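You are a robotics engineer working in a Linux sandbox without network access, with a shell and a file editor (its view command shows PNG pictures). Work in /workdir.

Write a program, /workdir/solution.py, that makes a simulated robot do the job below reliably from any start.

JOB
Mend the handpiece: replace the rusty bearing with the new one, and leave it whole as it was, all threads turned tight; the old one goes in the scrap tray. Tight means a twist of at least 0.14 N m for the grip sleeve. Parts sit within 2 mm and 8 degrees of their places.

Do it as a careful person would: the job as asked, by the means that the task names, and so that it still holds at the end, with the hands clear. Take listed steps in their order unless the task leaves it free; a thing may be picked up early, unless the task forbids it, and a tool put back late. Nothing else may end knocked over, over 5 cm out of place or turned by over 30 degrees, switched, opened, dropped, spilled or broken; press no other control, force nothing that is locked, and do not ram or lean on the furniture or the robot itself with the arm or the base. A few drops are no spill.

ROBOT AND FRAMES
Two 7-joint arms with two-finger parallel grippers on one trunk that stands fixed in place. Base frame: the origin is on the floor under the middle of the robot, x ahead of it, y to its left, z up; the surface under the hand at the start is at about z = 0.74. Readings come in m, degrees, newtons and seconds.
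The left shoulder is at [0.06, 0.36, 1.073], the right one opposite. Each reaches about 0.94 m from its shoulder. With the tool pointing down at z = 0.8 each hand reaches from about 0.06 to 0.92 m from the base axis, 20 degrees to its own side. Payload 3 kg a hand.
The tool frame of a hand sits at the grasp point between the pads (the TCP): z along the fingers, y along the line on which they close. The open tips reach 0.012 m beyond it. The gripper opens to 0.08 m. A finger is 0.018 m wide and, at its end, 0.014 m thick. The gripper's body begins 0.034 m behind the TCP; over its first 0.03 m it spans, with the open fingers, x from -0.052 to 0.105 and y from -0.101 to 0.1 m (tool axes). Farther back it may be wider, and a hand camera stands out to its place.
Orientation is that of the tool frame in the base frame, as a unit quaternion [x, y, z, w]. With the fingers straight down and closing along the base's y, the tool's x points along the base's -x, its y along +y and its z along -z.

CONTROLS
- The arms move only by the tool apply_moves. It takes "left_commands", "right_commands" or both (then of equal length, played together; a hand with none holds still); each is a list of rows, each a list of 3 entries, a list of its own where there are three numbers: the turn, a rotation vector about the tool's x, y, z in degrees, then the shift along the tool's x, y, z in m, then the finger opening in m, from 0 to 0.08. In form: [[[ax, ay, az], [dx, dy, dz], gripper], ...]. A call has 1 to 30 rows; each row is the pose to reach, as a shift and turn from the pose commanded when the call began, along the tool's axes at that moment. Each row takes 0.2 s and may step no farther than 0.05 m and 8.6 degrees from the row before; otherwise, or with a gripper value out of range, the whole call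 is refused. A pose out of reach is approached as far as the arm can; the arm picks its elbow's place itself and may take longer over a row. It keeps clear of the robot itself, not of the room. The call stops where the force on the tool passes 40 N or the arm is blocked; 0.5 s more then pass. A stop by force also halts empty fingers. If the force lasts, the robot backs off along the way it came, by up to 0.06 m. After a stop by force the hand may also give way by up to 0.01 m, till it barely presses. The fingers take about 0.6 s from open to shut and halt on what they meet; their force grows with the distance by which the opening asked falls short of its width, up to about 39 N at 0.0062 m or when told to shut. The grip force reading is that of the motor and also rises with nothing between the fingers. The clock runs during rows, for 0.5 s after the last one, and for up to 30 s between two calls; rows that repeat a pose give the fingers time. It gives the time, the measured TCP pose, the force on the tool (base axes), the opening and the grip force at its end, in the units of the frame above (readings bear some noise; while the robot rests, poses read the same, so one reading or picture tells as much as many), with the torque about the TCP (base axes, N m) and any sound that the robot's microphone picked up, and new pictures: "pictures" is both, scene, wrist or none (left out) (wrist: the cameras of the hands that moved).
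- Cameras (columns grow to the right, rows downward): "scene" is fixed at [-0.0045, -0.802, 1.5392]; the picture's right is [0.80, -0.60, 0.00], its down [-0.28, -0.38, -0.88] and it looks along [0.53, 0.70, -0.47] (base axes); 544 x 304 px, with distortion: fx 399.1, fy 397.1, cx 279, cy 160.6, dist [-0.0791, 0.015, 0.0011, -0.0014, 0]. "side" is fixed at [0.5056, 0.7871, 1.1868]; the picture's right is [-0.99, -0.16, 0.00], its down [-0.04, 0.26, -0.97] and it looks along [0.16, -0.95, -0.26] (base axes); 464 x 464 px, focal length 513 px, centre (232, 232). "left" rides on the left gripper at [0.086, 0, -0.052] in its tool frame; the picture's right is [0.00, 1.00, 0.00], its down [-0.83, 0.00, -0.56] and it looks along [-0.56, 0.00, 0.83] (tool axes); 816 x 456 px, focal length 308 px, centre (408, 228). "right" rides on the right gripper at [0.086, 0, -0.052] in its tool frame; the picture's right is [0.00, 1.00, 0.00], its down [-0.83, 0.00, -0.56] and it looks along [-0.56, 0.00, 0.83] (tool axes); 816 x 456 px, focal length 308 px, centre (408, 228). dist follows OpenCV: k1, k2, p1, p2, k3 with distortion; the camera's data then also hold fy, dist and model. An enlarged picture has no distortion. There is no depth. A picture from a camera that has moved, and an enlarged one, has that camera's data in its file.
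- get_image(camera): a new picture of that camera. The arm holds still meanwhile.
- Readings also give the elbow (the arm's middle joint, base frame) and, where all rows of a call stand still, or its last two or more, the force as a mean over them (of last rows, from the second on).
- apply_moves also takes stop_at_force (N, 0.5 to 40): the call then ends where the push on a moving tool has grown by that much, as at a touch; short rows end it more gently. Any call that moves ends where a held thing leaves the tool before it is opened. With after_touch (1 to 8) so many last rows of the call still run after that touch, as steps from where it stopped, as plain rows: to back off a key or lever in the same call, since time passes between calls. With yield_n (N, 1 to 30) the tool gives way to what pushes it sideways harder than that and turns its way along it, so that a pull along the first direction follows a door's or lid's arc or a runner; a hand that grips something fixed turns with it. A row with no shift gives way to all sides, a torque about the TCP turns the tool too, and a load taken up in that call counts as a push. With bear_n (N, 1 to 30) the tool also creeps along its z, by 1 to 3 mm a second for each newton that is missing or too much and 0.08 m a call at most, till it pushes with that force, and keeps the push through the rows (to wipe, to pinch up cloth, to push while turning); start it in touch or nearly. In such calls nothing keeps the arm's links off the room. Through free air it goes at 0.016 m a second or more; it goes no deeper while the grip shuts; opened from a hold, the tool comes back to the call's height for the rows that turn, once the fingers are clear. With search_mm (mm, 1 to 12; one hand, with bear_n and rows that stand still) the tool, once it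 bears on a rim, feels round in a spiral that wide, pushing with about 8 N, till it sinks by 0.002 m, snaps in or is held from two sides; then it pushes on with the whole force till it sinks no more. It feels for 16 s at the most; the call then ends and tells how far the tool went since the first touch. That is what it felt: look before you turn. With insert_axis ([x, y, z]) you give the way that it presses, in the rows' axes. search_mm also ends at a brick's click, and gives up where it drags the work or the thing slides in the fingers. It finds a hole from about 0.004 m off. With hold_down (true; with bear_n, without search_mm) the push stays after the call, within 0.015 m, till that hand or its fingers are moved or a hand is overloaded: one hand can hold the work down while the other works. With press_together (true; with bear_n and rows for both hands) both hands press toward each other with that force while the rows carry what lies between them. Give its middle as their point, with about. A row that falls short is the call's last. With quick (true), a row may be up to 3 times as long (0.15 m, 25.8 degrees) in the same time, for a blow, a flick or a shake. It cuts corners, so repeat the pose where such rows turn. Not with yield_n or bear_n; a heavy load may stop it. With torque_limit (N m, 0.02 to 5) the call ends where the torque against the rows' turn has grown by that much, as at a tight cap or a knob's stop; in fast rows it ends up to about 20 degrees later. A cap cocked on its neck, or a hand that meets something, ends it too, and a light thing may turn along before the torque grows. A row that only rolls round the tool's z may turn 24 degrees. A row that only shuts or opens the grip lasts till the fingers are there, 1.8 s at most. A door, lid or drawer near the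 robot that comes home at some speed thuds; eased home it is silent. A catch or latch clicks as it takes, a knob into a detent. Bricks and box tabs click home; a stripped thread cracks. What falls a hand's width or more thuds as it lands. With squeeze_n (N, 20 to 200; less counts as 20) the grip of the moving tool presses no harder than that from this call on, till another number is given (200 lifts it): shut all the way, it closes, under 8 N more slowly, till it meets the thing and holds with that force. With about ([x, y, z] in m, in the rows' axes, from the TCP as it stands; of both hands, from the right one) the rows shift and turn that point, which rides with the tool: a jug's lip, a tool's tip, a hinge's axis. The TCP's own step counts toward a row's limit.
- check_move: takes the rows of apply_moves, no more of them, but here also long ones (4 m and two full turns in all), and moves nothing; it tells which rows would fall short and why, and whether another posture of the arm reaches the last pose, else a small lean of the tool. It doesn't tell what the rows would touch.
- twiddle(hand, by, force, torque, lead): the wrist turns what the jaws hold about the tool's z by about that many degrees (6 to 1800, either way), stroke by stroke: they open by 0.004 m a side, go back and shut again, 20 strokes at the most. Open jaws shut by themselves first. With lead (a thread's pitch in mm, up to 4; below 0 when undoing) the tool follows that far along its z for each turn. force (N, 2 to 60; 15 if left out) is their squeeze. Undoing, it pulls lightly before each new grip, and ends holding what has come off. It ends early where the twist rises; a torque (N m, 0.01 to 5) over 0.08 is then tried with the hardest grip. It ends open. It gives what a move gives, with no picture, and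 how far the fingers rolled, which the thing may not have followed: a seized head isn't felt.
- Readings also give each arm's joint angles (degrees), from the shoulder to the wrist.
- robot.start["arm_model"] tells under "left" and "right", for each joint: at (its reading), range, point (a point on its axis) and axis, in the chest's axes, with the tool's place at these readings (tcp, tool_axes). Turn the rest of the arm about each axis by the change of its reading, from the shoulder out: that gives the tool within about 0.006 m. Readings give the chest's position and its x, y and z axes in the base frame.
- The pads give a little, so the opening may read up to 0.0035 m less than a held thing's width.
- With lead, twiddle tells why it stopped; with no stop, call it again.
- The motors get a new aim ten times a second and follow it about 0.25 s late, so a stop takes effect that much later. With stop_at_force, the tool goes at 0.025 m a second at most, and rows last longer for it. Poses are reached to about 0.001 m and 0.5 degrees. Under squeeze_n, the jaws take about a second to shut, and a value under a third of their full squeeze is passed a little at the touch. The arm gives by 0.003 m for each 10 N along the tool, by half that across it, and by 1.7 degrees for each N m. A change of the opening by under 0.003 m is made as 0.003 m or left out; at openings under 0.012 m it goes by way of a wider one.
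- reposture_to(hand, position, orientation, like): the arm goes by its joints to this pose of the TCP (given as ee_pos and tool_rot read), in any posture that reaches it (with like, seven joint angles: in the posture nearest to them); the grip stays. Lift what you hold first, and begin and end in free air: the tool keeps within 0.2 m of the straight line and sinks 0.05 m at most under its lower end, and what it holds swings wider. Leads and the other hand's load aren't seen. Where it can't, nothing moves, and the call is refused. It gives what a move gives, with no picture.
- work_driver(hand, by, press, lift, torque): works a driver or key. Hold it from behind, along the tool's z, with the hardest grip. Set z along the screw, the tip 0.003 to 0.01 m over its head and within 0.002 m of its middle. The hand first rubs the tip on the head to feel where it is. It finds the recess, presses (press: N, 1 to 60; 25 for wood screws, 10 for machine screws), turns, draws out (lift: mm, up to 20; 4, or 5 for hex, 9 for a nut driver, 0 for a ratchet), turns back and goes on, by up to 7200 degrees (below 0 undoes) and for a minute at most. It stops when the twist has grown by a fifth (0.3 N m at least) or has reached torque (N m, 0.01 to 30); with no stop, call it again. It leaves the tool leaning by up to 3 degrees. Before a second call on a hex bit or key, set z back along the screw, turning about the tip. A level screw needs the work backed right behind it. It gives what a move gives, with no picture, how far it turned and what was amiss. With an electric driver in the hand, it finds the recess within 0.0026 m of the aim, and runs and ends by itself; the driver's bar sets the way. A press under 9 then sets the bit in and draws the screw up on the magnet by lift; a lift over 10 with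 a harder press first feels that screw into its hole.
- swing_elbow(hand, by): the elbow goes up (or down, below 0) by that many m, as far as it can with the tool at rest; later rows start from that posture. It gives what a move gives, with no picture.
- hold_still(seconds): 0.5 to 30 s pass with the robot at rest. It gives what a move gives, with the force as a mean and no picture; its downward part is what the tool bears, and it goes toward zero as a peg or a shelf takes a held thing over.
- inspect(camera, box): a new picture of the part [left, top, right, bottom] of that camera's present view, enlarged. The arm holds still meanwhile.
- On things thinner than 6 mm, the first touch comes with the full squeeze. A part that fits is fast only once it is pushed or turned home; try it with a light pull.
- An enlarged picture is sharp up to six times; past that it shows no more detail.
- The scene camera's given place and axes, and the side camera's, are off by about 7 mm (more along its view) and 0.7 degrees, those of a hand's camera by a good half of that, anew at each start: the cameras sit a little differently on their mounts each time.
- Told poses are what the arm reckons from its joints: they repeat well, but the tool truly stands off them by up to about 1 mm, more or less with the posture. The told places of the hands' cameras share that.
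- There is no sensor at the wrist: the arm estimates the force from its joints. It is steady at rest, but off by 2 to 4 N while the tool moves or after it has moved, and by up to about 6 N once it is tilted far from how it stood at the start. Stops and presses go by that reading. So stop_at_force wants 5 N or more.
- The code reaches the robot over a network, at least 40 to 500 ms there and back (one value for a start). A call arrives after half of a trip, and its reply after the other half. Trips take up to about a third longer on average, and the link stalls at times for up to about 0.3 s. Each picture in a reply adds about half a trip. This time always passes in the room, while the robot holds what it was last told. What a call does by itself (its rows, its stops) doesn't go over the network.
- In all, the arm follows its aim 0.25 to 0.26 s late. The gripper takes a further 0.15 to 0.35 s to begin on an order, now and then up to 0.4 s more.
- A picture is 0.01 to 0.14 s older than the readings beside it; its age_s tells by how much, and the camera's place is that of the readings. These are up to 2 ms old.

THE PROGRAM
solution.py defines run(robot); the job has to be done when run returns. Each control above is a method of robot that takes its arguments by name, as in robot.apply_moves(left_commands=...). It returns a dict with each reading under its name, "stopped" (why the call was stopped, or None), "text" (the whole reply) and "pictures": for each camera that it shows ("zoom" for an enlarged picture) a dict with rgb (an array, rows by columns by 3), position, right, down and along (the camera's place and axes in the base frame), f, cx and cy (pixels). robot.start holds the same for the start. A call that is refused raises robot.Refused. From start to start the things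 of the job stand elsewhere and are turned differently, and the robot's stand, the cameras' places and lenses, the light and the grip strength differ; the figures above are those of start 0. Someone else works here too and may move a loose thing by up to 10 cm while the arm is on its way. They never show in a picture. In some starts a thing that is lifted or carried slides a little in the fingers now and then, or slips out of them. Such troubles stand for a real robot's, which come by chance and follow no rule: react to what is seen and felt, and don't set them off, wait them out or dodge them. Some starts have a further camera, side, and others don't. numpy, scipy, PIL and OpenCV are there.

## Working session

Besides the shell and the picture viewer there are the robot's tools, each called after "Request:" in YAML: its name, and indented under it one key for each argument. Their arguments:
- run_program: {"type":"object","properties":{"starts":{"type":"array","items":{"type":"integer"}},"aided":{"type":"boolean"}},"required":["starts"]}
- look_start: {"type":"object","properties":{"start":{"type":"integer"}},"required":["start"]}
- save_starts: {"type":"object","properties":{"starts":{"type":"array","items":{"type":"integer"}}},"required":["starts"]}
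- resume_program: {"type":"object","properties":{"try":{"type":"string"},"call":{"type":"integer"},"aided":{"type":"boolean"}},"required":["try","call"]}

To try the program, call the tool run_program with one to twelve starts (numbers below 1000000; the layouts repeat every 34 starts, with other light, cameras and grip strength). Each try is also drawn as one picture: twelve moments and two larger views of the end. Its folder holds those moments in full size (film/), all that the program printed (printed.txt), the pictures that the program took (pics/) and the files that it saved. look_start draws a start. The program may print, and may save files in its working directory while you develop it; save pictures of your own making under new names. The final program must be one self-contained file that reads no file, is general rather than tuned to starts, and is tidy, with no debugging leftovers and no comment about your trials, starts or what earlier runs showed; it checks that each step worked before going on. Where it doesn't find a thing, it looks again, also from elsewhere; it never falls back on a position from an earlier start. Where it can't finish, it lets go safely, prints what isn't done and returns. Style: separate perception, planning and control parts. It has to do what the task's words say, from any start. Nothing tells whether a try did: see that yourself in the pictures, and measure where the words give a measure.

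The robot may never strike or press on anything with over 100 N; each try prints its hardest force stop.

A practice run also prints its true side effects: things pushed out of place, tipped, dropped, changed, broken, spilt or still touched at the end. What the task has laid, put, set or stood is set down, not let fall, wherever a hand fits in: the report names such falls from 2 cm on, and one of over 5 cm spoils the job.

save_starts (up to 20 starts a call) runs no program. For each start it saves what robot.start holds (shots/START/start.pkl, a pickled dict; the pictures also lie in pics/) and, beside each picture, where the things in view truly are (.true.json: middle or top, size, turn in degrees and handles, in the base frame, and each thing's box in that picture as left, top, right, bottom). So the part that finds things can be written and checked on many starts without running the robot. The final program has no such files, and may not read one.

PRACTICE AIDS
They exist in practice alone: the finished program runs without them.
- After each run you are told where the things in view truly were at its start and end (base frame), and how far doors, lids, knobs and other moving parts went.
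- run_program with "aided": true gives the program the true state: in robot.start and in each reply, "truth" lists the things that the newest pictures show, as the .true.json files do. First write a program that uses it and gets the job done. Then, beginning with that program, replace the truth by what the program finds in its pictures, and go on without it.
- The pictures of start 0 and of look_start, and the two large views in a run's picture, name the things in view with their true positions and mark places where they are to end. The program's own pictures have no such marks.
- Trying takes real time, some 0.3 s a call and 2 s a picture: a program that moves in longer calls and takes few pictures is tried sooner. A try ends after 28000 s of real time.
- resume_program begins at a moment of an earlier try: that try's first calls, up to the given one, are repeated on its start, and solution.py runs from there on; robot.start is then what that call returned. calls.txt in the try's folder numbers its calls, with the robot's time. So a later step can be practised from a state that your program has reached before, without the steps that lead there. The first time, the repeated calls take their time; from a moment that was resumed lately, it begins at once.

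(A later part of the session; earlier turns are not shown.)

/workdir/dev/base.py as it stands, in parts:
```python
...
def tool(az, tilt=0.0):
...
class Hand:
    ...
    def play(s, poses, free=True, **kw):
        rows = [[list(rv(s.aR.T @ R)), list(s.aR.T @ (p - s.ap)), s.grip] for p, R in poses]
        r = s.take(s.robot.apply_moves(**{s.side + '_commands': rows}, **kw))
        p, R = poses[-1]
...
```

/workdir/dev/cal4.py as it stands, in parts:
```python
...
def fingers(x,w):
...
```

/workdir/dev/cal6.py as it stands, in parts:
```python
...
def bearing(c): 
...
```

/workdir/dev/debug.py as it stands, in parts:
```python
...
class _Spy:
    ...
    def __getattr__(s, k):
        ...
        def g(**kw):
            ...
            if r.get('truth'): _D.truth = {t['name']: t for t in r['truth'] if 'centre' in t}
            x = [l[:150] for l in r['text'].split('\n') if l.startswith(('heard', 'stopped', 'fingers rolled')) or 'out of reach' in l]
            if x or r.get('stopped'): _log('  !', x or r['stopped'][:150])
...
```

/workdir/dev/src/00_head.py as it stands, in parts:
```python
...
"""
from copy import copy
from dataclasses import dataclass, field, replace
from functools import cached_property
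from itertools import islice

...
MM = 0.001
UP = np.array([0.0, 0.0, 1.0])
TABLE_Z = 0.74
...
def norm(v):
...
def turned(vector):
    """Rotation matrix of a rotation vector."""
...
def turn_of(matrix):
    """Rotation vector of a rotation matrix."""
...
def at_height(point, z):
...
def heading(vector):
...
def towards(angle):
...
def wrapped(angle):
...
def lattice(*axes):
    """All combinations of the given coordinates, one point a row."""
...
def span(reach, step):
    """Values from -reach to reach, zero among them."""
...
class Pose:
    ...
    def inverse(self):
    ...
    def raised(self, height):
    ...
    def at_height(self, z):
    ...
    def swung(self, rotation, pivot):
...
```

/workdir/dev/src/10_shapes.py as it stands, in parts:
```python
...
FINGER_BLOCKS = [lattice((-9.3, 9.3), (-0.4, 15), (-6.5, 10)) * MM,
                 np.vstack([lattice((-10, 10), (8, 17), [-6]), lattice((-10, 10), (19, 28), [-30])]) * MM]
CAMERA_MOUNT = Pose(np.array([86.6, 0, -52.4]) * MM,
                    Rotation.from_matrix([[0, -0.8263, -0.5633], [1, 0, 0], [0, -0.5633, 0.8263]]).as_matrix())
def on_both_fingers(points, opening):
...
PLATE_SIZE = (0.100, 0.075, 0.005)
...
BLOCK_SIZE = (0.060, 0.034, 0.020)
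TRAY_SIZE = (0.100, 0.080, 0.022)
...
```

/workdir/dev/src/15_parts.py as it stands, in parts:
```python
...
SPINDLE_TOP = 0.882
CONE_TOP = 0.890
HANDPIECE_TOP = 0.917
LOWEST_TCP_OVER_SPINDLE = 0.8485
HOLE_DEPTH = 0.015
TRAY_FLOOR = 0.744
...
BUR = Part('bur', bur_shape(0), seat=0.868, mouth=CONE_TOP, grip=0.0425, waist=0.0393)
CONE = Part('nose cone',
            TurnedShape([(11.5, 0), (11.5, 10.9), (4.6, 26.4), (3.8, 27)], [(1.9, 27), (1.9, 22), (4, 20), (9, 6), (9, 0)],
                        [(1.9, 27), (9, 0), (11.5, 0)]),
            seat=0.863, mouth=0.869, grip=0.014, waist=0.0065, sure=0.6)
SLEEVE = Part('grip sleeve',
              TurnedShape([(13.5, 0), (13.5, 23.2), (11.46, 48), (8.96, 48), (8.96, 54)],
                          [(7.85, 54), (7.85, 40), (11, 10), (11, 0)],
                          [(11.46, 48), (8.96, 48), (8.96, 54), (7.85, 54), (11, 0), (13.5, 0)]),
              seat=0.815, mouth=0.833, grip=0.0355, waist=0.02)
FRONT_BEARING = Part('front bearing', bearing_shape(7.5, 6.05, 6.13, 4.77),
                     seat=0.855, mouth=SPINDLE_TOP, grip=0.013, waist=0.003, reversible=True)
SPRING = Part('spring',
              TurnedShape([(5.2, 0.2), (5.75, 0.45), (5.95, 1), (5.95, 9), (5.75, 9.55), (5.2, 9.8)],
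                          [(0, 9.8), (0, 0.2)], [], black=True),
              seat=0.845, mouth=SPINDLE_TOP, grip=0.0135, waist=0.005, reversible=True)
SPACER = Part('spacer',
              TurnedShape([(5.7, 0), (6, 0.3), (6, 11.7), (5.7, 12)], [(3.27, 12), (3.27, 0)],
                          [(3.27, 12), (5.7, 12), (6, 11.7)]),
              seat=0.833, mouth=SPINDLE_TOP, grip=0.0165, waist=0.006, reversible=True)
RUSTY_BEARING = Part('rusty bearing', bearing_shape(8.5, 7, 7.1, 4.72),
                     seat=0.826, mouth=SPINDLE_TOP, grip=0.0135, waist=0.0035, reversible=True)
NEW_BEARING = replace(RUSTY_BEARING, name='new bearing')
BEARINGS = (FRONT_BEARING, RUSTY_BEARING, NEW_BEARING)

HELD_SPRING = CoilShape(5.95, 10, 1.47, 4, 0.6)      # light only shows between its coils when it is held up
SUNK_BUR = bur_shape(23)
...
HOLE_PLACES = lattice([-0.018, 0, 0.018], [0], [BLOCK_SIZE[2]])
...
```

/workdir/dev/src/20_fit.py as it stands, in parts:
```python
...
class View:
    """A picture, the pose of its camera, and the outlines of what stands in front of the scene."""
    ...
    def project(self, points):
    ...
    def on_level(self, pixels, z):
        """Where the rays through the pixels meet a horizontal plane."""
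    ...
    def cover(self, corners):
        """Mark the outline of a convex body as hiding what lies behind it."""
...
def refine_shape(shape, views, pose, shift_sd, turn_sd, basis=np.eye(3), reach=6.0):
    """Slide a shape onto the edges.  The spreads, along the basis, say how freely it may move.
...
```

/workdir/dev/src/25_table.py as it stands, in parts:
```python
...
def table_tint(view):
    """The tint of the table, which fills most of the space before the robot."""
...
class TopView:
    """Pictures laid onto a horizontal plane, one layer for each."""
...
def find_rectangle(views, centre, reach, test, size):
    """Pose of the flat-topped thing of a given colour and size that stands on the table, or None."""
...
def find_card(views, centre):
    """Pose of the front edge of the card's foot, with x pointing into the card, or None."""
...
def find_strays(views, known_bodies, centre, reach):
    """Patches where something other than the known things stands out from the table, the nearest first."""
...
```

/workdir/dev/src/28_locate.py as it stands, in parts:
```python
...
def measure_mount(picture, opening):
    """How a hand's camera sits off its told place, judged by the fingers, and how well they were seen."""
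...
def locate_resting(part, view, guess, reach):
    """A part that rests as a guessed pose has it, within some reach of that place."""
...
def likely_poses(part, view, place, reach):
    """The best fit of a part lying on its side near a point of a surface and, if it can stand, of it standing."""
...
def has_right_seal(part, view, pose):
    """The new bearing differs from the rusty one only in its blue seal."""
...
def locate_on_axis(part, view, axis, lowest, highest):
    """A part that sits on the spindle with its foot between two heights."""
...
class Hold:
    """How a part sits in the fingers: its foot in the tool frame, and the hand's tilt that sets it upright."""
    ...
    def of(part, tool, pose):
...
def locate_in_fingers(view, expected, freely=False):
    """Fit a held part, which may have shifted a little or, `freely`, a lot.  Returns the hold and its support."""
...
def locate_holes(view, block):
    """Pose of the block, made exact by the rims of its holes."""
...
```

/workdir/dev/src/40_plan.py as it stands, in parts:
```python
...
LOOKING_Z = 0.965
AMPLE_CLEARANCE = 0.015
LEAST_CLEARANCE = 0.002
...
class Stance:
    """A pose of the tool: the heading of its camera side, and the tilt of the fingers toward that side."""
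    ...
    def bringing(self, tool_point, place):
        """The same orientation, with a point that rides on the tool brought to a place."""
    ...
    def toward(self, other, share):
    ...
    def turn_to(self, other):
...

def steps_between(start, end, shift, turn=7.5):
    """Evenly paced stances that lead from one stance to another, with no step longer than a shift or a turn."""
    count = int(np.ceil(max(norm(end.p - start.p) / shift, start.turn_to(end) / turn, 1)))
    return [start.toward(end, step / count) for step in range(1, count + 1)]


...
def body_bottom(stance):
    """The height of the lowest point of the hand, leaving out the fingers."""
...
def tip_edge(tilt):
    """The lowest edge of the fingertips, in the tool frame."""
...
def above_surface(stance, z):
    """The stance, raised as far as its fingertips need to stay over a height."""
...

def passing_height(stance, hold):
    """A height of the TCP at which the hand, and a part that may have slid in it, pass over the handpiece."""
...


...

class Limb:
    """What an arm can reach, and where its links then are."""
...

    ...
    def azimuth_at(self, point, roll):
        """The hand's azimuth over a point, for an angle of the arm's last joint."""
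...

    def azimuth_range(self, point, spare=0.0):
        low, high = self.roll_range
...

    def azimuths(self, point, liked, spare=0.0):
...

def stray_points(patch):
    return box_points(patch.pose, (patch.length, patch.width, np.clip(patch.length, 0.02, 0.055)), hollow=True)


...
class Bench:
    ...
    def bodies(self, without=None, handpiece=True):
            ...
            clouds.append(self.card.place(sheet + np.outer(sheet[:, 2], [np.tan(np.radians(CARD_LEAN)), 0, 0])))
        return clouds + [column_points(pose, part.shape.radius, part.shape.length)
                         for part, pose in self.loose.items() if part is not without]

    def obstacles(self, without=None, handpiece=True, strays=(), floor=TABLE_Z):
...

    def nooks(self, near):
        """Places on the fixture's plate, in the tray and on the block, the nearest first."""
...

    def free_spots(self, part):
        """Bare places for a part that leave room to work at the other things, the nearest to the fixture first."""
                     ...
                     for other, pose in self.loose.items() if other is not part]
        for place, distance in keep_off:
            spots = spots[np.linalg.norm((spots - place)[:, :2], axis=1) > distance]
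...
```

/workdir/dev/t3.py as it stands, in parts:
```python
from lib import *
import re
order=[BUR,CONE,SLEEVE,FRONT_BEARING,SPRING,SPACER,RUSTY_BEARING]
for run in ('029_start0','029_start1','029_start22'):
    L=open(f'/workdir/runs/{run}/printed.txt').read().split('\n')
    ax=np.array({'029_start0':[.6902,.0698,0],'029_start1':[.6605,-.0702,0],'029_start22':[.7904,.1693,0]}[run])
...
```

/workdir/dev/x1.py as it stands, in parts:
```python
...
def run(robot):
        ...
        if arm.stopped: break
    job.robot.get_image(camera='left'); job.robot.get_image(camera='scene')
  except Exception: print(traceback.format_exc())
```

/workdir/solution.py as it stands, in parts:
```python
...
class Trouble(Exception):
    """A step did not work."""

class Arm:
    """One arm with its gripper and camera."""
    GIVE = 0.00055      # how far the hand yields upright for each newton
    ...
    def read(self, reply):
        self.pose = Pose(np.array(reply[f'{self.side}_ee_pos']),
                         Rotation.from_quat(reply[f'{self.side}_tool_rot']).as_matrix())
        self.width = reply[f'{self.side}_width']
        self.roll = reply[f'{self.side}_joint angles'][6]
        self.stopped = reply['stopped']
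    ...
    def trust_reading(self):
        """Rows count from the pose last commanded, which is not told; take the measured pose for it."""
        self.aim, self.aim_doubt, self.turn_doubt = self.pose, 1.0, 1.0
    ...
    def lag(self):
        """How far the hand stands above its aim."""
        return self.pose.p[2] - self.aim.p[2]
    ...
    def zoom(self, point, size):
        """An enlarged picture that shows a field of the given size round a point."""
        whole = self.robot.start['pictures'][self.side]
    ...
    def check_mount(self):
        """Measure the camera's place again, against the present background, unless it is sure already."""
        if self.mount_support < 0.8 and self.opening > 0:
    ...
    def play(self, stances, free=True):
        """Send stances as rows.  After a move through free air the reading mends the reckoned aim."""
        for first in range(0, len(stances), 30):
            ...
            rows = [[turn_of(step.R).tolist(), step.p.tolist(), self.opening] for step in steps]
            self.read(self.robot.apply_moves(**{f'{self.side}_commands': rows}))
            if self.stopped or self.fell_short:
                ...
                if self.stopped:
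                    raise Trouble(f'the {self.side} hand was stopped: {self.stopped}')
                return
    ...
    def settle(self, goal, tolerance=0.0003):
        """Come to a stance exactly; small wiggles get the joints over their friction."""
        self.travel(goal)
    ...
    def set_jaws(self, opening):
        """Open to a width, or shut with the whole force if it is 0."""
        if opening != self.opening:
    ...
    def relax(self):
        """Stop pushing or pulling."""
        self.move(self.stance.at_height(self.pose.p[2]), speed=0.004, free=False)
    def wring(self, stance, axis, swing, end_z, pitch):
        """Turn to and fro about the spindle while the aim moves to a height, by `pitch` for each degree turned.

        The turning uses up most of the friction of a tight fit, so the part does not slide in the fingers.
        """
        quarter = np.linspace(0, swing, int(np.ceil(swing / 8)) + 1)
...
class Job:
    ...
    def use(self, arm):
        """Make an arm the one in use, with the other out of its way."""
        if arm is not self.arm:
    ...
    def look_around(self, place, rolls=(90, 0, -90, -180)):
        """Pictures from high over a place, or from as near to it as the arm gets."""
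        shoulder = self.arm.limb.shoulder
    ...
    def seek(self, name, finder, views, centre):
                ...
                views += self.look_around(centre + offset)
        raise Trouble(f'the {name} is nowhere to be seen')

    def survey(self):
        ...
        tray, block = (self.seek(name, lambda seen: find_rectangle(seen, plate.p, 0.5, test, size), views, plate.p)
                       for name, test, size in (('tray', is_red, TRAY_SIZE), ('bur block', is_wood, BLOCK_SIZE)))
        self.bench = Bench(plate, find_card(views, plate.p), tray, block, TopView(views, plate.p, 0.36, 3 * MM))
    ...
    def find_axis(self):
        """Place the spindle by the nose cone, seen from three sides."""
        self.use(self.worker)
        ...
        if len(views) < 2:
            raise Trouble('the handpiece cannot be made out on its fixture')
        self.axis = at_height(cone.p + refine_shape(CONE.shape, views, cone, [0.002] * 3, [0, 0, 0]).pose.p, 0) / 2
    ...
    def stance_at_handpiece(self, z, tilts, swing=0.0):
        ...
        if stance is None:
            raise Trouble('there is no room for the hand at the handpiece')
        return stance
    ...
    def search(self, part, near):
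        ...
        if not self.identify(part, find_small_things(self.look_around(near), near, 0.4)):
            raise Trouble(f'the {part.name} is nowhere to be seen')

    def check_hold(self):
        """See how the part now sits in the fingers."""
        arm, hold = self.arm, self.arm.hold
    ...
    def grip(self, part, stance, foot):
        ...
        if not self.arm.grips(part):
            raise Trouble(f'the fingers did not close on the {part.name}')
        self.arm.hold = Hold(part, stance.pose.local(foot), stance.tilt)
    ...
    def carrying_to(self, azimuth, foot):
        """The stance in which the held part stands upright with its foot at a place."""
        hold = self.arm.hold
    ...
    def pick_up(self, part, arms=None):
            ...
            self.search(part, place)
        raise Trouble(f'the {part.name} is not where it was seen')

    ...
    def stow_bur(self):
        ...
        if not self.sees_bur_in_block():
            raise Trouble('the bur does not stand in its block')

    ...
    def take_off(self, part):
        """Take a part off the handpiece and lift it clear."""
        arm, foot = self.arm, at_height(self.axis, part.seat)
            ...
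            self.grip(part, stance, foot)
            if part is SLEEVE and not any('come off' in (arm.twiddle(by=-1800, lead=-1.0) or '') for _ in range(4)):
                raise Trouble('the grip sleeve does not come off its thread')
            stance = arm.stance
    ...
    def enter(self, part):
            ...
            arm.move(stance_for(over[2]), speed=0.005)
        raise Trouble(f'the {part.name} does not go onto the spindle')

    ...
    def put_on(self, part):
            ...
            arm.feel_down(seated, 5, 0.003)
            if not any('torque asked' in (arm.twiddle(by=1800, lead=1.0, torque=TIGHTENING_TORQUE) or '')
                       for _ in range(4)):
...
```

```bash
cd /workdir && cat runs/032_start22/printed.txt | cut -c1-400 | head -60; cat dev/x2.py | head -60; ls runs/029_start0 | grep -v '^o[0-9]'
```

```text
   0.0 c0    fit o001 wire sup 0.91 seen 1.00 at [0.4597 0.2789 1.1545] lean 179.9 
   0.0 c0    fit o002 wire sup 0.95 seen 1.00 at [ 0.5726 -0.089   1.1661] lean 179.9 
[0.79 0.17 0.91] 45 -180 1 {'stopped': None, 'every row is in reach': ''} every row is in reach
[0.79 0.17 0.91] 45 -135 1  every row is in reach
[0.79 0.17 0.91] 45 -90 1  left hand would fall short: row 2, 3, 4 (row 2: the arm is stretched; short by 0.002 m and 18.0 degrees; another posture of the arm reaches the last pose)
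[0.79 0.17 0.91] 45 -45 0  left hand would fall short: row 2, 3, 4, 5 (row 2: the arm is stretched; short by 0.001 m and 14.0 degrees; no clear posture reaches the last pose from here)
[0.79 0.17 0.91] 45 0 0  left hand would fall short: row 2, 3, 4, 5 (row 2: the arm is stretched; short by 0.0 m and 11.0 degrees; no clear posture reaches the last pose from here)
[0.79 0.17 0.91] 45 45 0  left hand would fall short: row 2, 3, 4, 5 (row 2: the arm is stretched; short by 0.0 m and 15.0 degrees; no clear posture reaches the last pose from here)
[0.79 0.17 0.91] 45 90 1  left hand would fall short: row 2, 3, 4 (row 2: the arm is stretched; short by 0.003 m and 18.0 degrees; another posture of the arm reaches the last pose)
[0.79 0.17 0.91] 45 135 1  every row is in reach
[0.79 0.17 0.91] 45 180 1  every row is in reach
[0.79 0.17 0.91] -25 -180 0  left hand would fall short: row 3, 4, 5 (row 3: the arm is stretched; short by 0.002 m and 4.0 degrees; no clear posture reaches the last pose from here; it does with the tool turned by [-8.0, -29.0, 0.0] degrees about the base ax
[0.79 0.17 0.91] -25 -135 0  left hand would fall short: row 4, 5 (row 4: the arm is stretched; short by 0.002 m and 15.0 degrees; no clear posture reaches the last pose from here; it does with the tool turned by [15.0, -26.0, 0.0] degrees about the base axes
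[0.79 0.17 0.91] -25 -90 1  every row is in reach
[0.79 0.17 0.91] -25 -45 1  every row is in reach
[0.79 0.17 0.91] -25 0 1  every row is in reach
[0.79 0.17 0.91] -25 45 1  every row is in reach
[0.79 0.17 0.91] -25 90 1  every row is in reach
[0.79 0.17 0.91] -25 135 0  left hand would fall short: row 4, 5 (row 4: joint 7 at its end (1 is at the shoulder); short by 0.001 m and 16.0 degrees; no clear posture reaches the last pose from here; it does with the tool turned by [14.0, -23.0, -13.0] degr
[0.79 0.17 0.91] -25 180 0  left hand would fall short: row 3, 4, 5 (row 3: joint 7 at its end (1 is at the shoulder); short by 0.001 m and 7.0 degrees; no clear posture reaches the last pose from here; it does with the tool turned by [-8.0, -29.0, 0.0] degr
[0.79 0.17 0.91] -45 -180 0  left hand would fall short: row 3, 4, 5 (row 3: the arm is stretched; short by 0.002 m and 24.0 degrees; no clear posture reaches the last pose from here)
[0.79 0.17 0.91] -45 -135 0  left hand would fall short: row 4, 5 (row 4: the arm is stretched; short by 0.001 m and 30.0 degrees; no clear posture reaches the last pose from here)
[0.79 0.17 0.91] -45 -90 1  every row is in reach
[0.79 0.17 0.91] -45 -45 1  every row is in reach
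[0.79 0.17 0.91] -45 0 1  every row is in reach
[0.79 0.17 0.91] -45 45 1  every row is in reach
[0.79 0.17 0.91] -45 90 1  every row is in reach
[0.79 0.17 0.91] -45 135 0  left hand would fall short: row 4, 5 (row 4: the arm is stretched; short by 0.002 m and 30.0 degrees; no clear posture reaches the last pose from here)
[0.79 0.17 0.91] -45 180 0  left hand would fall short: row 3, 4, 5 (row 3: the arm is stretched; short by 0.002 m and 24.0 degrees; no clear posture reaches the last pose from here)
[0.79 0.17 0.91] -60 -180 0  left hand would fall short: row 3, 4, 5 (row 3: the arm is stretched; short by 0.0 m and 31.0 degrees; no clear posture reaches the last pose from here)
[0.79 0.17 0.91] -60 -135 0  left hand would fall short: row 4, 5 (row 4: the arm is stretched; short by 0.001 m and 37.0 degrees; no clear posture reaches the last pose from here)
[0.79 0.17 0.91] -60 -90 1  every row is in reach
[0.79 0.17 0.91] -60 -45 1  every row is in reach
[0.79 0.17 0.91] -60 0 1  every row is in reach
[0.79 0.17 0.91] -60 45 1  every row is in reach
[0.79 0.17 0.91] -60 90 1  every row is in reach
[0.79 0.17 0.91] -60 135 0  left hand would fall short: row 4, 5 (row 4: the arm is stretched; short by 0.001 m and 37.0 degrees; no clear posture reaches the last pose from here)
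[0.79 0.17 0.91] -60 180 0  left hand would fall short: row 3, 4, 5 (row 3: the arm is stretched; short by 0.0 m and 31.0 degrees; no clear posture reaches the last pose from here)
[0.79 0.17 0.91] 70 -180 1  left hand would fall short: row 5 (row 5: joint 5 at its end (1 is at the shoulder); short by 0.006 m and 0.0 degrees; no clear posture reaches the last pose from here; it does with the tool turned by [5.0, -1.0, 14.0] degrees abo
[0.79 0.17 0.91] 70 -135 1  left hand would fall short: row 1, 2, 3 (row 1: the arm is stretched; short by 0.002 m and 8.0 degrees; another posture of the arm reaches the last pose)
[0.79 0.17 0.91] 70 -90 1  left hand would fall short: row 1, 2, 3, 4, 5 (row 1: the arm is stretched; short by 0.002 m and 8.0 degrees; another posture of the arm reaches the last pose)
[0.79 0.17 0.91] 70 -45 0  left hand would fall short: row 1, 2, 3, 4, 5 (row 1: the arm is stretched; short by 0.001 m and 7.0 degrees; no clear posture reaches the last pose from here)
[0.79 0.17 0.91] 70 0 0  left hand would fall short: row 1, 2, 3, 4, 5 (row 1: the arm is stretched; short by 0.0 m and 6.0 degrees; no clear posture reaches the last pose from here)
[0.79 0.17 0.91] 70 45 0  left hand would fall short: row 1, 2, 3, 4, 5 (row 1: the arm is stretched; short by 0.001 m and 7.0 degrees; no clear posture reaches the last pose from here)
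[0.79 0.17 0.91] 70 90 1  left hand would fall short: row 1, 2, 3, 4, 5 (row 1: the arm is stretched; short by 0.002 m and 8.0 degrees; another posture of the arm reaches the last pose)
[0.79 0.17 0.91] 70 135 1  left hand would fall short: row 1, 2, 3 (row 1: the arm is stretched; short by 0.002 m and 7.0 degrees; another posture of the arm reaches the last pose)
[0.79 0.17 0.91] 70 180 1  left hand would fall short: row 4, 5 (row 4: the arm is stretched; short by 0.002 m and 224.0 degrees; no clear posture reaches the last pose from here; it does with the tool turned by [5.0, -1.0, 14.0] degrees about the base axes
[0.79 0.17 0.91] 90 -180 1  left hand would fall short: row 1, 2, 4 (row 1: the arm is stretched; short by 0.002 m and 16.0 degrees; another posture of the arm reaches the last pose)
[0.79 0.17 0.91] 90 -135 1  left hand would fall short: row 1, 2, 3 (row 1: the arm is stretched; short by 0.002 m and 16.0 degrees; another posture of the arm reaches the last pose)
[0.79 0.17 0.91] 90 -90 0  left hand would fall short: row 1, 2, 3, 4, 5 (row 1: the arm is stretched; short by 0.0 m and 14.0 degrees; another posture of the arm reaches the last pose)
[0.79 0.17 0.91] 90 -45 0  left hand would fall short: row 1, 2, 3, 4, 5 (row 1: the arm is stretched; short by 0.0 m and 12.0 degrees; no clear posture reaches the last pose from here)
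[0.79 0.17 0.91] 90 0 0  left hand would fall short: row 1, 2, 3, 4, 5 (row 1: the arm is stretched; short by 0.0 m and 11.0 degrees; no clear posture reaches the last pose from here)
[0.79 0.17 0.91] 90 45 0  left hand would fall short: row 1, 2, 3, 4, 5 (row 1: the arm is stretched; short by 0.0 m and 12.0 degrees; no clear posture reaches the last pose from here)
[0.79 0.17 0.91] 90 90 0  left hand would fall short: row 1, 2, 3, 4, 5 (row 1: the arm is stretched; short by 0.001 m and 14.0 degrees; another posture of the arm reaches the last pose)
[0.79 0.17 0.91] 90 135 1  left hand would fall short: row 1, 2, 3 (row 1: the arm is stretched; short by 0.002 m and 16.0 degrees; another posture of the arm reaches the last pose)
[0.79 0.17 0.91] 90 180 1  left hand would fall short: row 1, 2, 4, 5 (row 1: the arm is stretched; short by 0.002 m and 16.0 degrees; another posture of the arm reaches the last pose)
[0.65  0.15  0.756] 45 -180 1 {'stopped': None, 'every row is in reach': ''} every row is in reach
[0.65  0.15  0.756] 45 -135 1  every row is in reach
[0.65  0.15  0.756] 45 -90 1  every row is in reach
[0.65  0.15  0.756] 45 -45 1  every row is in reach

import pickle
def fake_job(robot, st, side):
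    s0 = pickle.load(open('/workdir/shots/%d/start.pkl' % st, 'rb'))
    spy = _Spy(robot); now = robot.start; spy.start = s0
    job = Job(spy)
    r = spy.hold_still(seconds=0.5)
    for a in job.arms: a.read(r); a.trust_reading(); a.opening = a.width
    job.arm = job.worker = job.arms[side == 'right']
    return job
def run(robot):
  try:
    job = fake_job(robot, 22, 'left'); arm = job.arm
    P = lambda x, y, a=0: Pose(np.array([x, y, .74]), turned(UP * a))
    job.axis = np.array([0.7904, 0.1693, 0])
    job.bench = Bench(P(.79, .17, 90), P(.96, .04, 10), P(.753, -.056, 92), P(.87, .37, 90), None,
        {NEW_BEARING: P(.833, .068), SPACER: P(.704, .092), FRONT_BEARING: P(.779, .063), SLEEVE: P(.689, .182), CONE: P(.764, .273), SPRING: P(.823, .272)})

    arm.move(arm.stance.at_height(.965))
    import time
    for place in (np.array([.79,.17,.91]), np.array([.65,.15,.756])):
      for tilt in (45, -25, -45, -60, 70, 90):
        out = []
        for roll in range(-180, 181, 45):
            goal = Stance(place, arm.limb.azimuth_at(place, roll), tilt); here = arm.stance
            path = [here.toward(goal.at_height(.965), k / 4) for k in range(1, 5)] + [goal]
            steps = [arm.aim.inverse() @ s.pose for s in path]
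            r = job.robot._r.check_move(left_commands=[[turn_of(s.R).tolist(), s.p.tolist(), arm.opening] for s in steps])
            print(place, tilt, roll, int(arm.limb.reaches(goal)), {k: v for k, v in r.items() if k not in ('text', 'pictures', 'truth')} if roll == -180 and tilt == 45 else '', r['text'].replace('\n', ' | ')[:230])
  except Exception: print(traceback.format_exc())
calls.txt
film
film.png
pics
printed.txt
solution.py
```

```bash
cd /workdir/dev/src && python3 - <<'EOF'
import re
s = open('40_plan.py').read()
old = s[s.index('def passing_height'):s.index('class Limb:')]
new = '''def underside(stance, hold):
    """The height of the lowest point of the hand, or of a part that has slid in it as far as it can."""
    return min(body_bottom(stance), stance.p[2] - 0.015 - (hold.part.shape.length if hold else 0))


def passing(stance, hold):
    """The stance, raised till the hand and what it holds can pass over the handpiece."""
    return stance.raised(max(0.0, HANDPIECE_TOP + 0.015 - underside(stance, None), CONE_TOP + 0.006 - underside(stance, hold)))


def hovering(stance, hold):
    """The stance, raised till the hand and what it holds are over any part that stands on the table."""
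    return stance.raised(max(0.0, TABLE_Z + SLEEVE.shape.length + 0.005 - underside(stance, hold)))


def is_close(start, goal):
    return norm((goal.p - start.p)[:2]) < 0.008 and start.turn_to(goal) < 8


def route(start, goal, hold):
    """Waypoints up from one stance and across to above another.  Long turns are made with the hand upright."""
    if is_close(start, goal):
        return [stance.at_height(max(start.p[2], goal.p[2])) for stance in (start, goal)]
    lowest = max(passing(stance.at_height(TABLE_Z), hold).p[2] for stance in (start, goal))
    first, last = start.at_height(max(lowest, start.p[2], goal.p[2])), goal.at_height(max(lowest, goal.p[2]))
    if abs(last.azimuth - first.azimuth) < 30 or max(abs(first.tilt), abs(last.tilt)) < 20:
        return [first, last]
    return [first, Stance(first.toward(last, abs(first.tilt) / 150).p, first.azimuth),
            Stance(last.toward(first, abs(last.tilt) / 150).p, last.azimuth), last]


'''
s = s.replace(old, new)
s = s.replace('''def steps_between(start, end, shift, turn=7.5):
    """Evenly paced stances that lead from one stance to another, with no step longer than a shift or a turn."""
    count = int(np.ceil(max(norm(end.p - start.p) / shift, start.turn_to(end) / turn, 1)))
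    return [start.toward(end, step / count) for step in range(1, count + 1)]
''', '''def steps_through(stances, shift, turn=7.5):
    """Evenly paced stances that lead from the first one through the others, no step longer than a shift or a turn."""
    steps = []
    for start, end in zip(stances, stances[1:]):
        count = int(np.ceil(max(norm(end.p - start.p) / shift, start.turn_to(end) / turn, 1)))
        steps += [start.toward(end, step / count) for step in range(1, count + 1)]
    return steps
''')
s = s.replace('''    def azimuth_range(self, point, spare=0.0):''', '''    def roll_for(self, point, azimuth):
        middle = np.mean(self.roll_range)
        return middle + self.sign * wrapped(azimuth - self.azimuth_at(point, middle))

    def azimuth_range(self, point, spare=0.0):''')
s = s.replace('''def stray_points(patch):''', '''def part_points(part, pose):
    return column_points(pose, part.shape.radius, part.shape.length)


def stray_points(patch):''')
s = s.replace('''        return clouds + [column_points(pose, part.shape.radius, part.shape.length)
                         for part, pose in self.loose.items() if part is not without]
''', '''        return clouds + [part_points(part, pose) for part, pose in self.loose.items() if part is not without]
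''')
s = s.replace('''    def nooks(self, near):''', '''    def in_tray(self, part):
        return part in self.loose and self.surface_under(self.loose[part].place(part.shape.middle))[2] == TRAY_FLOOR

    def nooks(self, near):''')
s = s.replace('''    def free_spots(self, part):''', '''    def free_spots(self, part, strays):''')
s = s.replace('''        for place, distance in keep_off:''', '''        keep_off += [(patch.pose.p, 0.045 + patch.length / 2) for patch in strays]
        for place, distance in keep_off:''')
s += '''

def table_landings(bench, limb, taker, hold, liked_roll, strays):
    """Stances for setting a held part down with ample room, each with its spot, from which a taker can take it well."""
    part, tilt, obstacles = hold.part, placing_tilt(hold), bench.obstacles(strays=strays)
    for spot in bench.free_spots(part, strays):
        for azimuth in limb.azimuths(spot, limb.azimuth_at(spot, liked_roll)):
            stance, resting = placing(hold, spot, azimuth, tilt)
            if limb.clearance(stance, part.opening, obstacles) >= AMPLE_CLEARANCE:
                takes = grasps(taker, part, resting, only_good=True)
                if any(rank_stances(taker, takes, part.opening, obstacles, AMPLE_CLEARANCE)):
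                    yield stance, spot
                if resting.is_upright:
                    break


def tray_landings(bench, limb, hold, liked_roll):
    """Stances for laying a held part in the tray, each with its spot."""
    obstacles = bench.obstacles(floor=TRAY_FLOOR)
    spots = [at_height(spot, TRAY_FLOOR)
             for spot in bench.tray.place(sorted(lattice(span(0.02, 0.01), span(0.01, 0.01), [0]), key=norm))]
    candidates = (placing(hold, spot, stance.azimuth, tilt)[0]
                  for tilt in TILTS for spot in spots for stance in stances_over(limb, spot, [tilt], liked_roll))
    for stance in rank_stances(limb, candidates, hold.part.opening, obstacles):
        yield stance, at_height(stance.pose.place(hold.foot), TRAY_FLOOR)
'''
open('40_plan.py', 'w').write(s)
EOF
cat > 50_control.py <<'EOF'


# ======================================================================================
# Control
# ======================================================================================

class Trouble(Exception):
    """A step did not work."""


class DeadEnd(Trouble):
    """A step did not work, and trying it again will not help."""


class Arm:
    """One arm with its gripper and camera."""
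    GIVE = 0.00055      # how far the hand yields upright for each newton

    def __init__(self, robot, side):
        self.robot, self.side = robot, side
        self.limb = Limb(side, robot.start)
        self.first_picture = robot.start['pictures'][side]
        self.read(robot.start)
        self.trust_reading()
        self.opening = min(self.width, 0.08)
        self.hold = None
        self.mount_error, self.mount_support = measure_mount(self.first_picture, self.width)
        self.table_tint = table_tint(View(self.first_picture, self.mount_error))

    def call(self, control, **arguments):
        try:
            return getattr(self.robot, control)(**arguments)
        except self.robot.Refused as refusal:
            raise Trouble(f'a call for the {self.side} arm was refused: {refusal}') from refusal

    # Readings

    def read(self, reply):
        self.pose = Pose(np.array(reply[f'{self.side}_ee_pos']),
                         Rotation.from_quat(reply[f'{self.side}_tool_rot']).as_matrix())
        self.width = reply[f'{self.side}_width']
        self.roll = reply[f'{self.side}_joint angles'][6]
        self.stopped = reply['stopped']
        self.clicked = any(line.startswith('heard') and 'snap' in line for line in reply['text'].splitlines())
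        self.fell_short = 'out of reach' in reply['text']

    def trust_reading(self):
        """Rows count from the pose last commanded, which is not told; take the measured pose for it."""
        self.aim, self.aim_doubt, self.turn_doubt = self.pose, 1.0, 1.0

    @property
    def stance(self):
        by_joint = self.limb.azimuth_at(self.aim.p, self.roll)
        azimuth = by_joint + wrapped(heading(self.aim.R[:, 1]) + 90 - by_joint)
        tilt = np.degrees(np.arctan2(self.aim.R[2, 0], -self.aim.R[2, 2]))
        return Stance(self.aim.p, azimuth, float(tilt))

    @property
    def lag(self):
        """How far the hand stands above its aim."""
        return self.pose.p[2] - self.aim.p[2]

    @property
    def is_loaded(self):
        return self.hold is not None and self.opening == 0 and self.width > 0.0012

    def is_at(self, stance):
        return norm(self.pose.p - stance.p) < 0.005 and norm(turn_of(self.pose.R.T @ stance.pose.R)) < 3

    # Pictures

    def view_of(self, picture):
        view = View(picture, self.mount_error)
        view.table_tint = self.table_tint
        for block in FINGER_BLOCKS:
            for corners in on_both_fingers(block, self.width):
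                view.cover(view.tool.place(corners))
        return view

    def picture(self):
        return self.call('get_image', camera=self.side)['pictures'][self.side]

    def look(self):
        return self.view_of(self.picture())

    def zoom(self, point, size):
        """An enlarged picture that shows a field of the given size round a point."""
        whole = self.first_picture
        frame = np.array(np.shape(whole['rgb'])[1::-1], float)
        local = (self.pose @ CAMERA_MOUNT).local(point)
        scale = whole['f'] / max(local[2], 0.02)
        half = frame / 2 * np.clip(scale * size / frame[1], 1 / 6, 0.95)
        middle = np.clip(scale * local[:2] + (whole['cx'], whole['cy']), half, frame - half)
        box = [int(round(edge)) for edge in (*(middle - half), *(middle + half))]
        return self.view_of(self.call('inspect', camera=self.side, box=box)['pictures']['zoom'])

    def check_mount(self):
        """Measure the camera's place again, against the present background, unless it is sure already."""
        if self.mount_support < 0.8 and self.opening > 0:
            error, support = measure_mount(self.picture(), self.width)
            if support > self.mount_support:
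                self.mount_error, self.mount_support = error, support

    # Motion

    def commands(self, poses):
        steps = [self.aim.inverse() @ pose for pose in poses]
        return {f'{self.side}_commands': [[turn_of(step.R).tolist(), step.p.tolist(), self.opening] for step in steps]}

    def can_reach(self, *stances):
        """Ask the robot whether the hand can travel to the first of the stances and go on through the others."""
        way = steps_through([self.stance, *route(self.stance, stances[0], self.hold)], 1.0, 80) + list(stances)
        answer = self.call('check_move', **self.commands([stance.pose for stance in way]))['text']
        short = re.findall(r'\d+', answer.partition('fall short')[2].partition('(')[0])
        return all(int(row) < len(way) - len(stances) for row in short)

    def play(self, stances, free=True):
        """Send stances as rows.  After a move through free air the reading mends the reckoned aim."""
        gap = turn_of(self.aim.R.T @ stances[0].pose.R)
        shares = np.linspace(0, 1, int(np.ceil(norm(gap) / 8.3)) + 1)[1:-1]
        poses = [Pose(self.aim.p, self.aim.R @ turned(gap * share)) for share in shares]
        poses += [stance.pose for stance in stances]
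        for first in range(0, len(poses), 30):
            start, rows = self.aim, poses[first:first + 30]
            self.read(self.call('apply_moves', **self.commands(rows)))
            if self.stopped or self.fell_short:
                self.trust_reading()
                if self.stopped:
                    raise Trouble(f'the {self.side} hand was stopped: {self.stopped}')
                return
            self.aim = rows[-1]
            self.aim_doubt += (norm(self.aim.p - start.p) / 0.1) ** 2 * (self.turn_doubt + 0.05) + 0.02
            self.turn_doubt += 0.02
            if free:
                self.aim_doubt /= self.aim_doubt + 1
                self.turn_doubt /= self.turn_doubt + 1
                self.aim = Pose(self.aim.p + self.aim_doubt * (self.pose.p - self.aim.p),
                                self.aim.R @ turned(self.turn_doubt * turn_of(self.aim.R.T @ self.pose.R)))

    def move(self, *stances, speed=0.03, free=True):
        self.play(steps_through([self.stance, *stances], speed), free)

    def rise(self):
        self.move(passing(self.stance, self.hold), speed=0.015)

    def cross_to(self, goal):
        """Go up and across to above a stance."""
        for _ in range(2):
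            waypoints = route(self.stance, goal, self.hold)
            self.move(*waypoints)
            if self.is_at(waypoints[-1]):
                return
        self.limb.missed.append(goal)
        raise Trouble(f'the {self.side} hand cannot get over {goal.p.round(3)}')

    def travel(self, goal):
        """Go up, across and down to a stance, slowly at the end.  A stance that it fails to get to is noted."""
        if not is_close(self.stance, goal):
            self.cross_to(goal)
        if self.aim.p[2] > goal.p[2] + 0.012:
            way = [self.stance, goal.at_height(self.aim.p[2]), goal.raised(0.01)]
            steps = steps_through(way, 0.03) + steps_through([way[-1], goal], 0.004)
        else:
            steps = steps_through([self.stance, *route(self.stance, goal, self.hold), goal], 0.015)
        try:
            self.play(steps)
            if not self.is_at(goal):
                self.move(goal, speed=0.004)
            if not self.is_at(goal):
                raise Trouble(f'the {self.side} hand cannot get to {goal.p.round(3)}')
        except Trouble:
            if self.hold is None:
                self.limb.missed.append(goal)
            raise

    def settle(self, goal, tolerance=0.0003):
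        """Come to a stance exactly; small wiggles get the joints over their friction."""
        self.travel(goal)
        for wiggle in range(6):
            error = goal.p - self.pose.p
            if norm(error[:2]) < tolerance and abs(error[2]) < 0.0006:
                return
            self.play([replace(goal, p=goal.p + MM * (towards(137 * wiggle) + 2 * UP)), goal, goal])

    def set_jaws(self, opening):
        """Open to a width, or shut with the whole force if it is 0."""
        if opening != self.opening:
            self.opening = opening
            self.play([self.stance] * 4, free=False)

    def feel_down(self, stance, force, step=0.0015):
        """Go down in short steps till the hand is at a stance or a catch snaps (True), or it bears with a force."""
        for _ in range(int((self.aim.p[2] - stance.p[2] + force * self.GIVE) / step) + 4):
            if self.pose.p[2] < stance.p[2] + 0.0005:
                return True
            if self.lag > force * self.GIVE:
                break
            self.play([stance.at_height(self.aim.p[2] - step)] * 2, free=False)
            if self.clicked:
                return True
        return False

    def relax(self):
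        """Stop pushing or pulling."""
        self.move(self.stance.at_height(self.pose.p[2]), speed=0.004, free=False)

    def wring(self, stance, axis, swing, end_z, pitch):
        """Turn to and fro about the spindle while the aim moves to a height, by `pitch` for each degree turned.

        The turning uses up most of the friction of a tight fit, so the part does not slide in the fingers.
        """
        quarter = np.linspace(0, swing, int(np.ceil(swing / 8)) + 1)
        angles = np.concatenate([quarter[1:], quarter[-2::-1], -quarter[1:], -quarter[-2::-1]])
        start_z = self.aim.p[2]
        angles = np.tile(angles, 1 + int(abs(end_z - start_z) / (4 * swing * pitch)))
        heights = np.linspace(start_z, end_z, len(angles) + 1)[1:]
        self.play([stance.swung(angle, axis).at_height(z) for angle, z in zip(angles, heights)], free=False)

    def twiddle_until(self, news, **options):
        """Turn the held part on its thread, stroke by stroke.  Returns whether it ended with the awaited news."""
        for _ in range(4):
            self.read(self.call('twiddle', hand=self.side, force=30, **options))
            self.trust_reading()
            self.opening = 0.0 if self.width < self.hold.part.width + 0.001 else min(self.width, 0.08)
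            if news in (self.stopped or ''):
                return True
        return False
EOF
cat > 60_job.py <<'EOF'


# ======================================================================================
# The job: finding things
# ======================================================================================

LOOKOUT_SHIFTS = ((0, 0.2, 0), (0, -0.2, 0), (-0.2, 0, 0))
SWING = 40              # how far a bearing is wrung to either side with the fingers upright
RING_SWING = 24         # and with the fingers tilted
RING_TILT = 34.0        # this takes the palm past the end of the spindle


def needed(found, complaint):
    if found is None:
        raise Trouble(complaint)
    return found


class Scout:
    """Moves the cameras about to find out where things are."""

    def __init__(self, robot):
        self.arms = [Arm(robot, side) for side in ('left', 'right')]
        self.worker = self.arm = None       # the arm that works at the handpiece, and the one now in use
        self.bench = self.axis = None
        self.post = None                    # the worker's upright stance over the spindle
        self.liked_roll = 0                 # differs from attempt to attempt, to come at things from other sides
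        self.mounted = {part: part.seat for part in STACK}      # the height of each part that is on the handpiece
        self.height_bias = {}               # how much too high each shape looks there

    # Bringing the arms into place

    def retire(self, arm):
        rest = np.array([0.35, 0.45 * arm.limb.sign, 1.2])
        arm.travel(Stance(rest, arm.limb.azimuth_at(rest, 0)))

    def other(self, arm):
        return self.arms[arm is self.arms[0]]

    def use(self, arm):
        """Make an arm the one in use, with the other out of its way."""
        if arm is not self.arm:
            self.retire(self.other(arm))
            self.arm = arm

    def use_for_looking(self, place):
        """Stay with the arm in use if it holds something or is near enough to a place, else take the nearer one."""
        if self.arm is None or (self.arm.hold is None and norm(self.arm.limb.shoulder - place) > 0.92):
            self.use(min(self.arms, key=lambda arm: norm(arm.limb.shoulder - place)))

    def first_in_reach(self, arm, ranked, sweep=lambda stance: [stance]):
        """The first of some ranked stances that an arm can take, or None."""
        for stance in islice(ranked, 60):
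            self.use(arm)
            if arm.can_reach(*sweep(stance)):
                return stance
        return None

    def stance_at_handpiece(self, z, tilt, swing=0):
        """A stance of the worker over the spindle from which it can swing to both sides, or None."""
        def sweep(stance):
            return [stance.swung(angle, self.axis) for angle in sorted({0, -swing, swing}, key=abs)]

        limb = self.worker.limb
        candidates = stances_over(limb, at_height(self.axis, z), [tilt], self.liked_roll, swing)
        ranked = rank_stances(limb, candidates, SLEEVE.opening, self.bench.obstacles(handpiece=False), sweep=sweep)
        return self.first_in_reach(self.worker, ranked, sweep)

    def look_around(self, place):
        """Pictures from high over a place, or from as near to it as the arm gets."""
        self.use_for_looking(place)
        lookout, views = self.arm.limb.nearest_over(place, 0.68, 1.12), []
        for roll in (90, 0, -90, -180):
            self.arm.travel(Stance(lookout, self.arm.limb.azimuth_at(lookout, roll)))
            self.arm.check_mount()
            views.append(self.arm.look())
        return views

    def hover_to_see(self, place, turn=0):
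        """Bring a camera within good sight of a place on the table, with the fixture not in between."""
        self.use_for_looking(place)
        limb, aside = self.arm.limb, (place - self.axis)[:2]
        roll = limb.roll_for(place, heading(aside)) if norm(aside) < 0.09 else self.liked_roll
        candidates = stances_over(limb, limb.nearest_over(place, 0.75, LOOKING_Z), [0], roll + np.copysign(turn, -45 - roll))
        ranked = rank_stances(limb, candidates, self.arm.opening, self.bench.obstacles())
        self.arm.travel(next(ranked, candidates[0].at_height(1.05)))

    # The larger things

    def seek(self, name, test, size, views, centre):
        """Find a flat thing in the pictures, adding some from other places until it is found."""
        for shift in (None, *LOOKOUT_SHIFTS):
            if shift:
                views += self.look_around(centre + shift)
            pose = find_rectangle(views, centre, 0.5, test, size)
            if pose is not None:
                return pose
        raise Trouble(f'the {name} is nowhere to be seen')

    def survey(self):
        views = [arm.view_of(arm.first_picture) for arm in self.arms]
        plate = self.seek('fixture', is_blue, PLATE_SIZE, views, np.array([0.7, 0, TABLE_Z]))
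        self.worker = min(self.arms, key=lambda arm: norm(arm.limb.shoulder - plate.p))
        self.use(self.worker)
        views += self.look_around(plate.p)
        tray = self.seek('tray', is_red, TRAY_SIZE, views, plate.p)
        block = self.seek('bur block', is_wood, BLOCK_SIZE, views, plate.p)
        self.axis = self.find_axis(plate.p)
        self.bench = Bench(Pose(at_height(self.axis, TABLE_Z), plate.R), find_card(views, plate.p), tray, block,
                           TopView(views, plate.p, 0.36, 3 * MM))
        self.post = needed(self.stance_at_handpiece(LOWEST_TCP_OVER_SPINDLE, 0, SWING + 5),
                           'there is no room for the hand at the handpiece')
        self.search(NEW_BEARING, plate.p, views)

    def find_axis(self, near):
        """Place the spindle by the nose cone, seen from three sides."""
        self.use(self.worker)
        arm, cone, views = self.arm, Pose(at_height(near, CONE.seat)), []
        for roll in (-170, -85, 0):
            arm.travel(Stance(at_height(cone.p, 0.95), arm.limb.azimuth_at(cone.p, roll)))
            view = arm.zoom(cone.place(CONE.shape.middle), 0.065)
            fit = locate_resting(CONE, view, cone, 0.012)
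            if fit.support > CONE.sure:
                cone = fit.pose
                views.append(view)
        if len(views) < 2:
            raise Trouble('the handpiece cannot be made out on its fixture')
        return at_height(cone.p + refine_shape(CONE.shape, views, cone, [0.002] * 3, [0, 0, 0]).pose.p, 0) / 2

    def find_tray(self):
        self.hover_to_see(self.bench.tray.p)
        self.bench.tray = self.seek('tray', is_red, TRAY_SIZE, [self.arm.look()], self.bench.tray.p)

    def find_block(self):
        self.hover_to_see(self.bench.block.p)
        self.bench.block = self.seek('bur block', is_wood, BLOCK_SIZE, [self.arm.look()], self.bench.block.p)

    # The parts

    def sees_on_spindle(self, part, highest, sure):
        """Look for a part from its seat up to a height, from three sides if need be, and note where it is."""
        self.use(self.worker)
        self.arm.set_jaws(part.opening)
        lowest, top = part.seat - 0.003, highest + part.shape.length
        for turn in (0, SWING, -SWING):
            self.arm.travel(self.post.swung(turn, self.axis).at_height(max(top + 0.018, SPINDLE_TOP + 0.013)))
            view = self.arm.zoom(at_height(self.axis, (lowest + top) / 2), part.width + 0.8 * (top - lowest))
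            fit = locate_on_axis(part, view, self.axis, lowest, highest)
            if fit.support > sure:
                self.mounted[part] = fit.pose.p[2] - self.height_bias.get(part.shape, 0.0)
                return True
        return False

    def sees_resting(self, part, guess, reach):
        """Look for a part that rests about as guessed, and note where it is."""
        view = self.arm.zoom(guess.place(part.shape.middle), 2 * reach + part.width + part.shape.length)
        fit = locate_resting(part, view, guess, reach)
        if fit.support > part.sure:
            self.bench.loose[part] = fit.pose
        return fit.support > part.sure

    def strays(self, views, centre, reach):
        """What the pictures show on the table besides the things whose places are known."""
        hold = self.arm.hold
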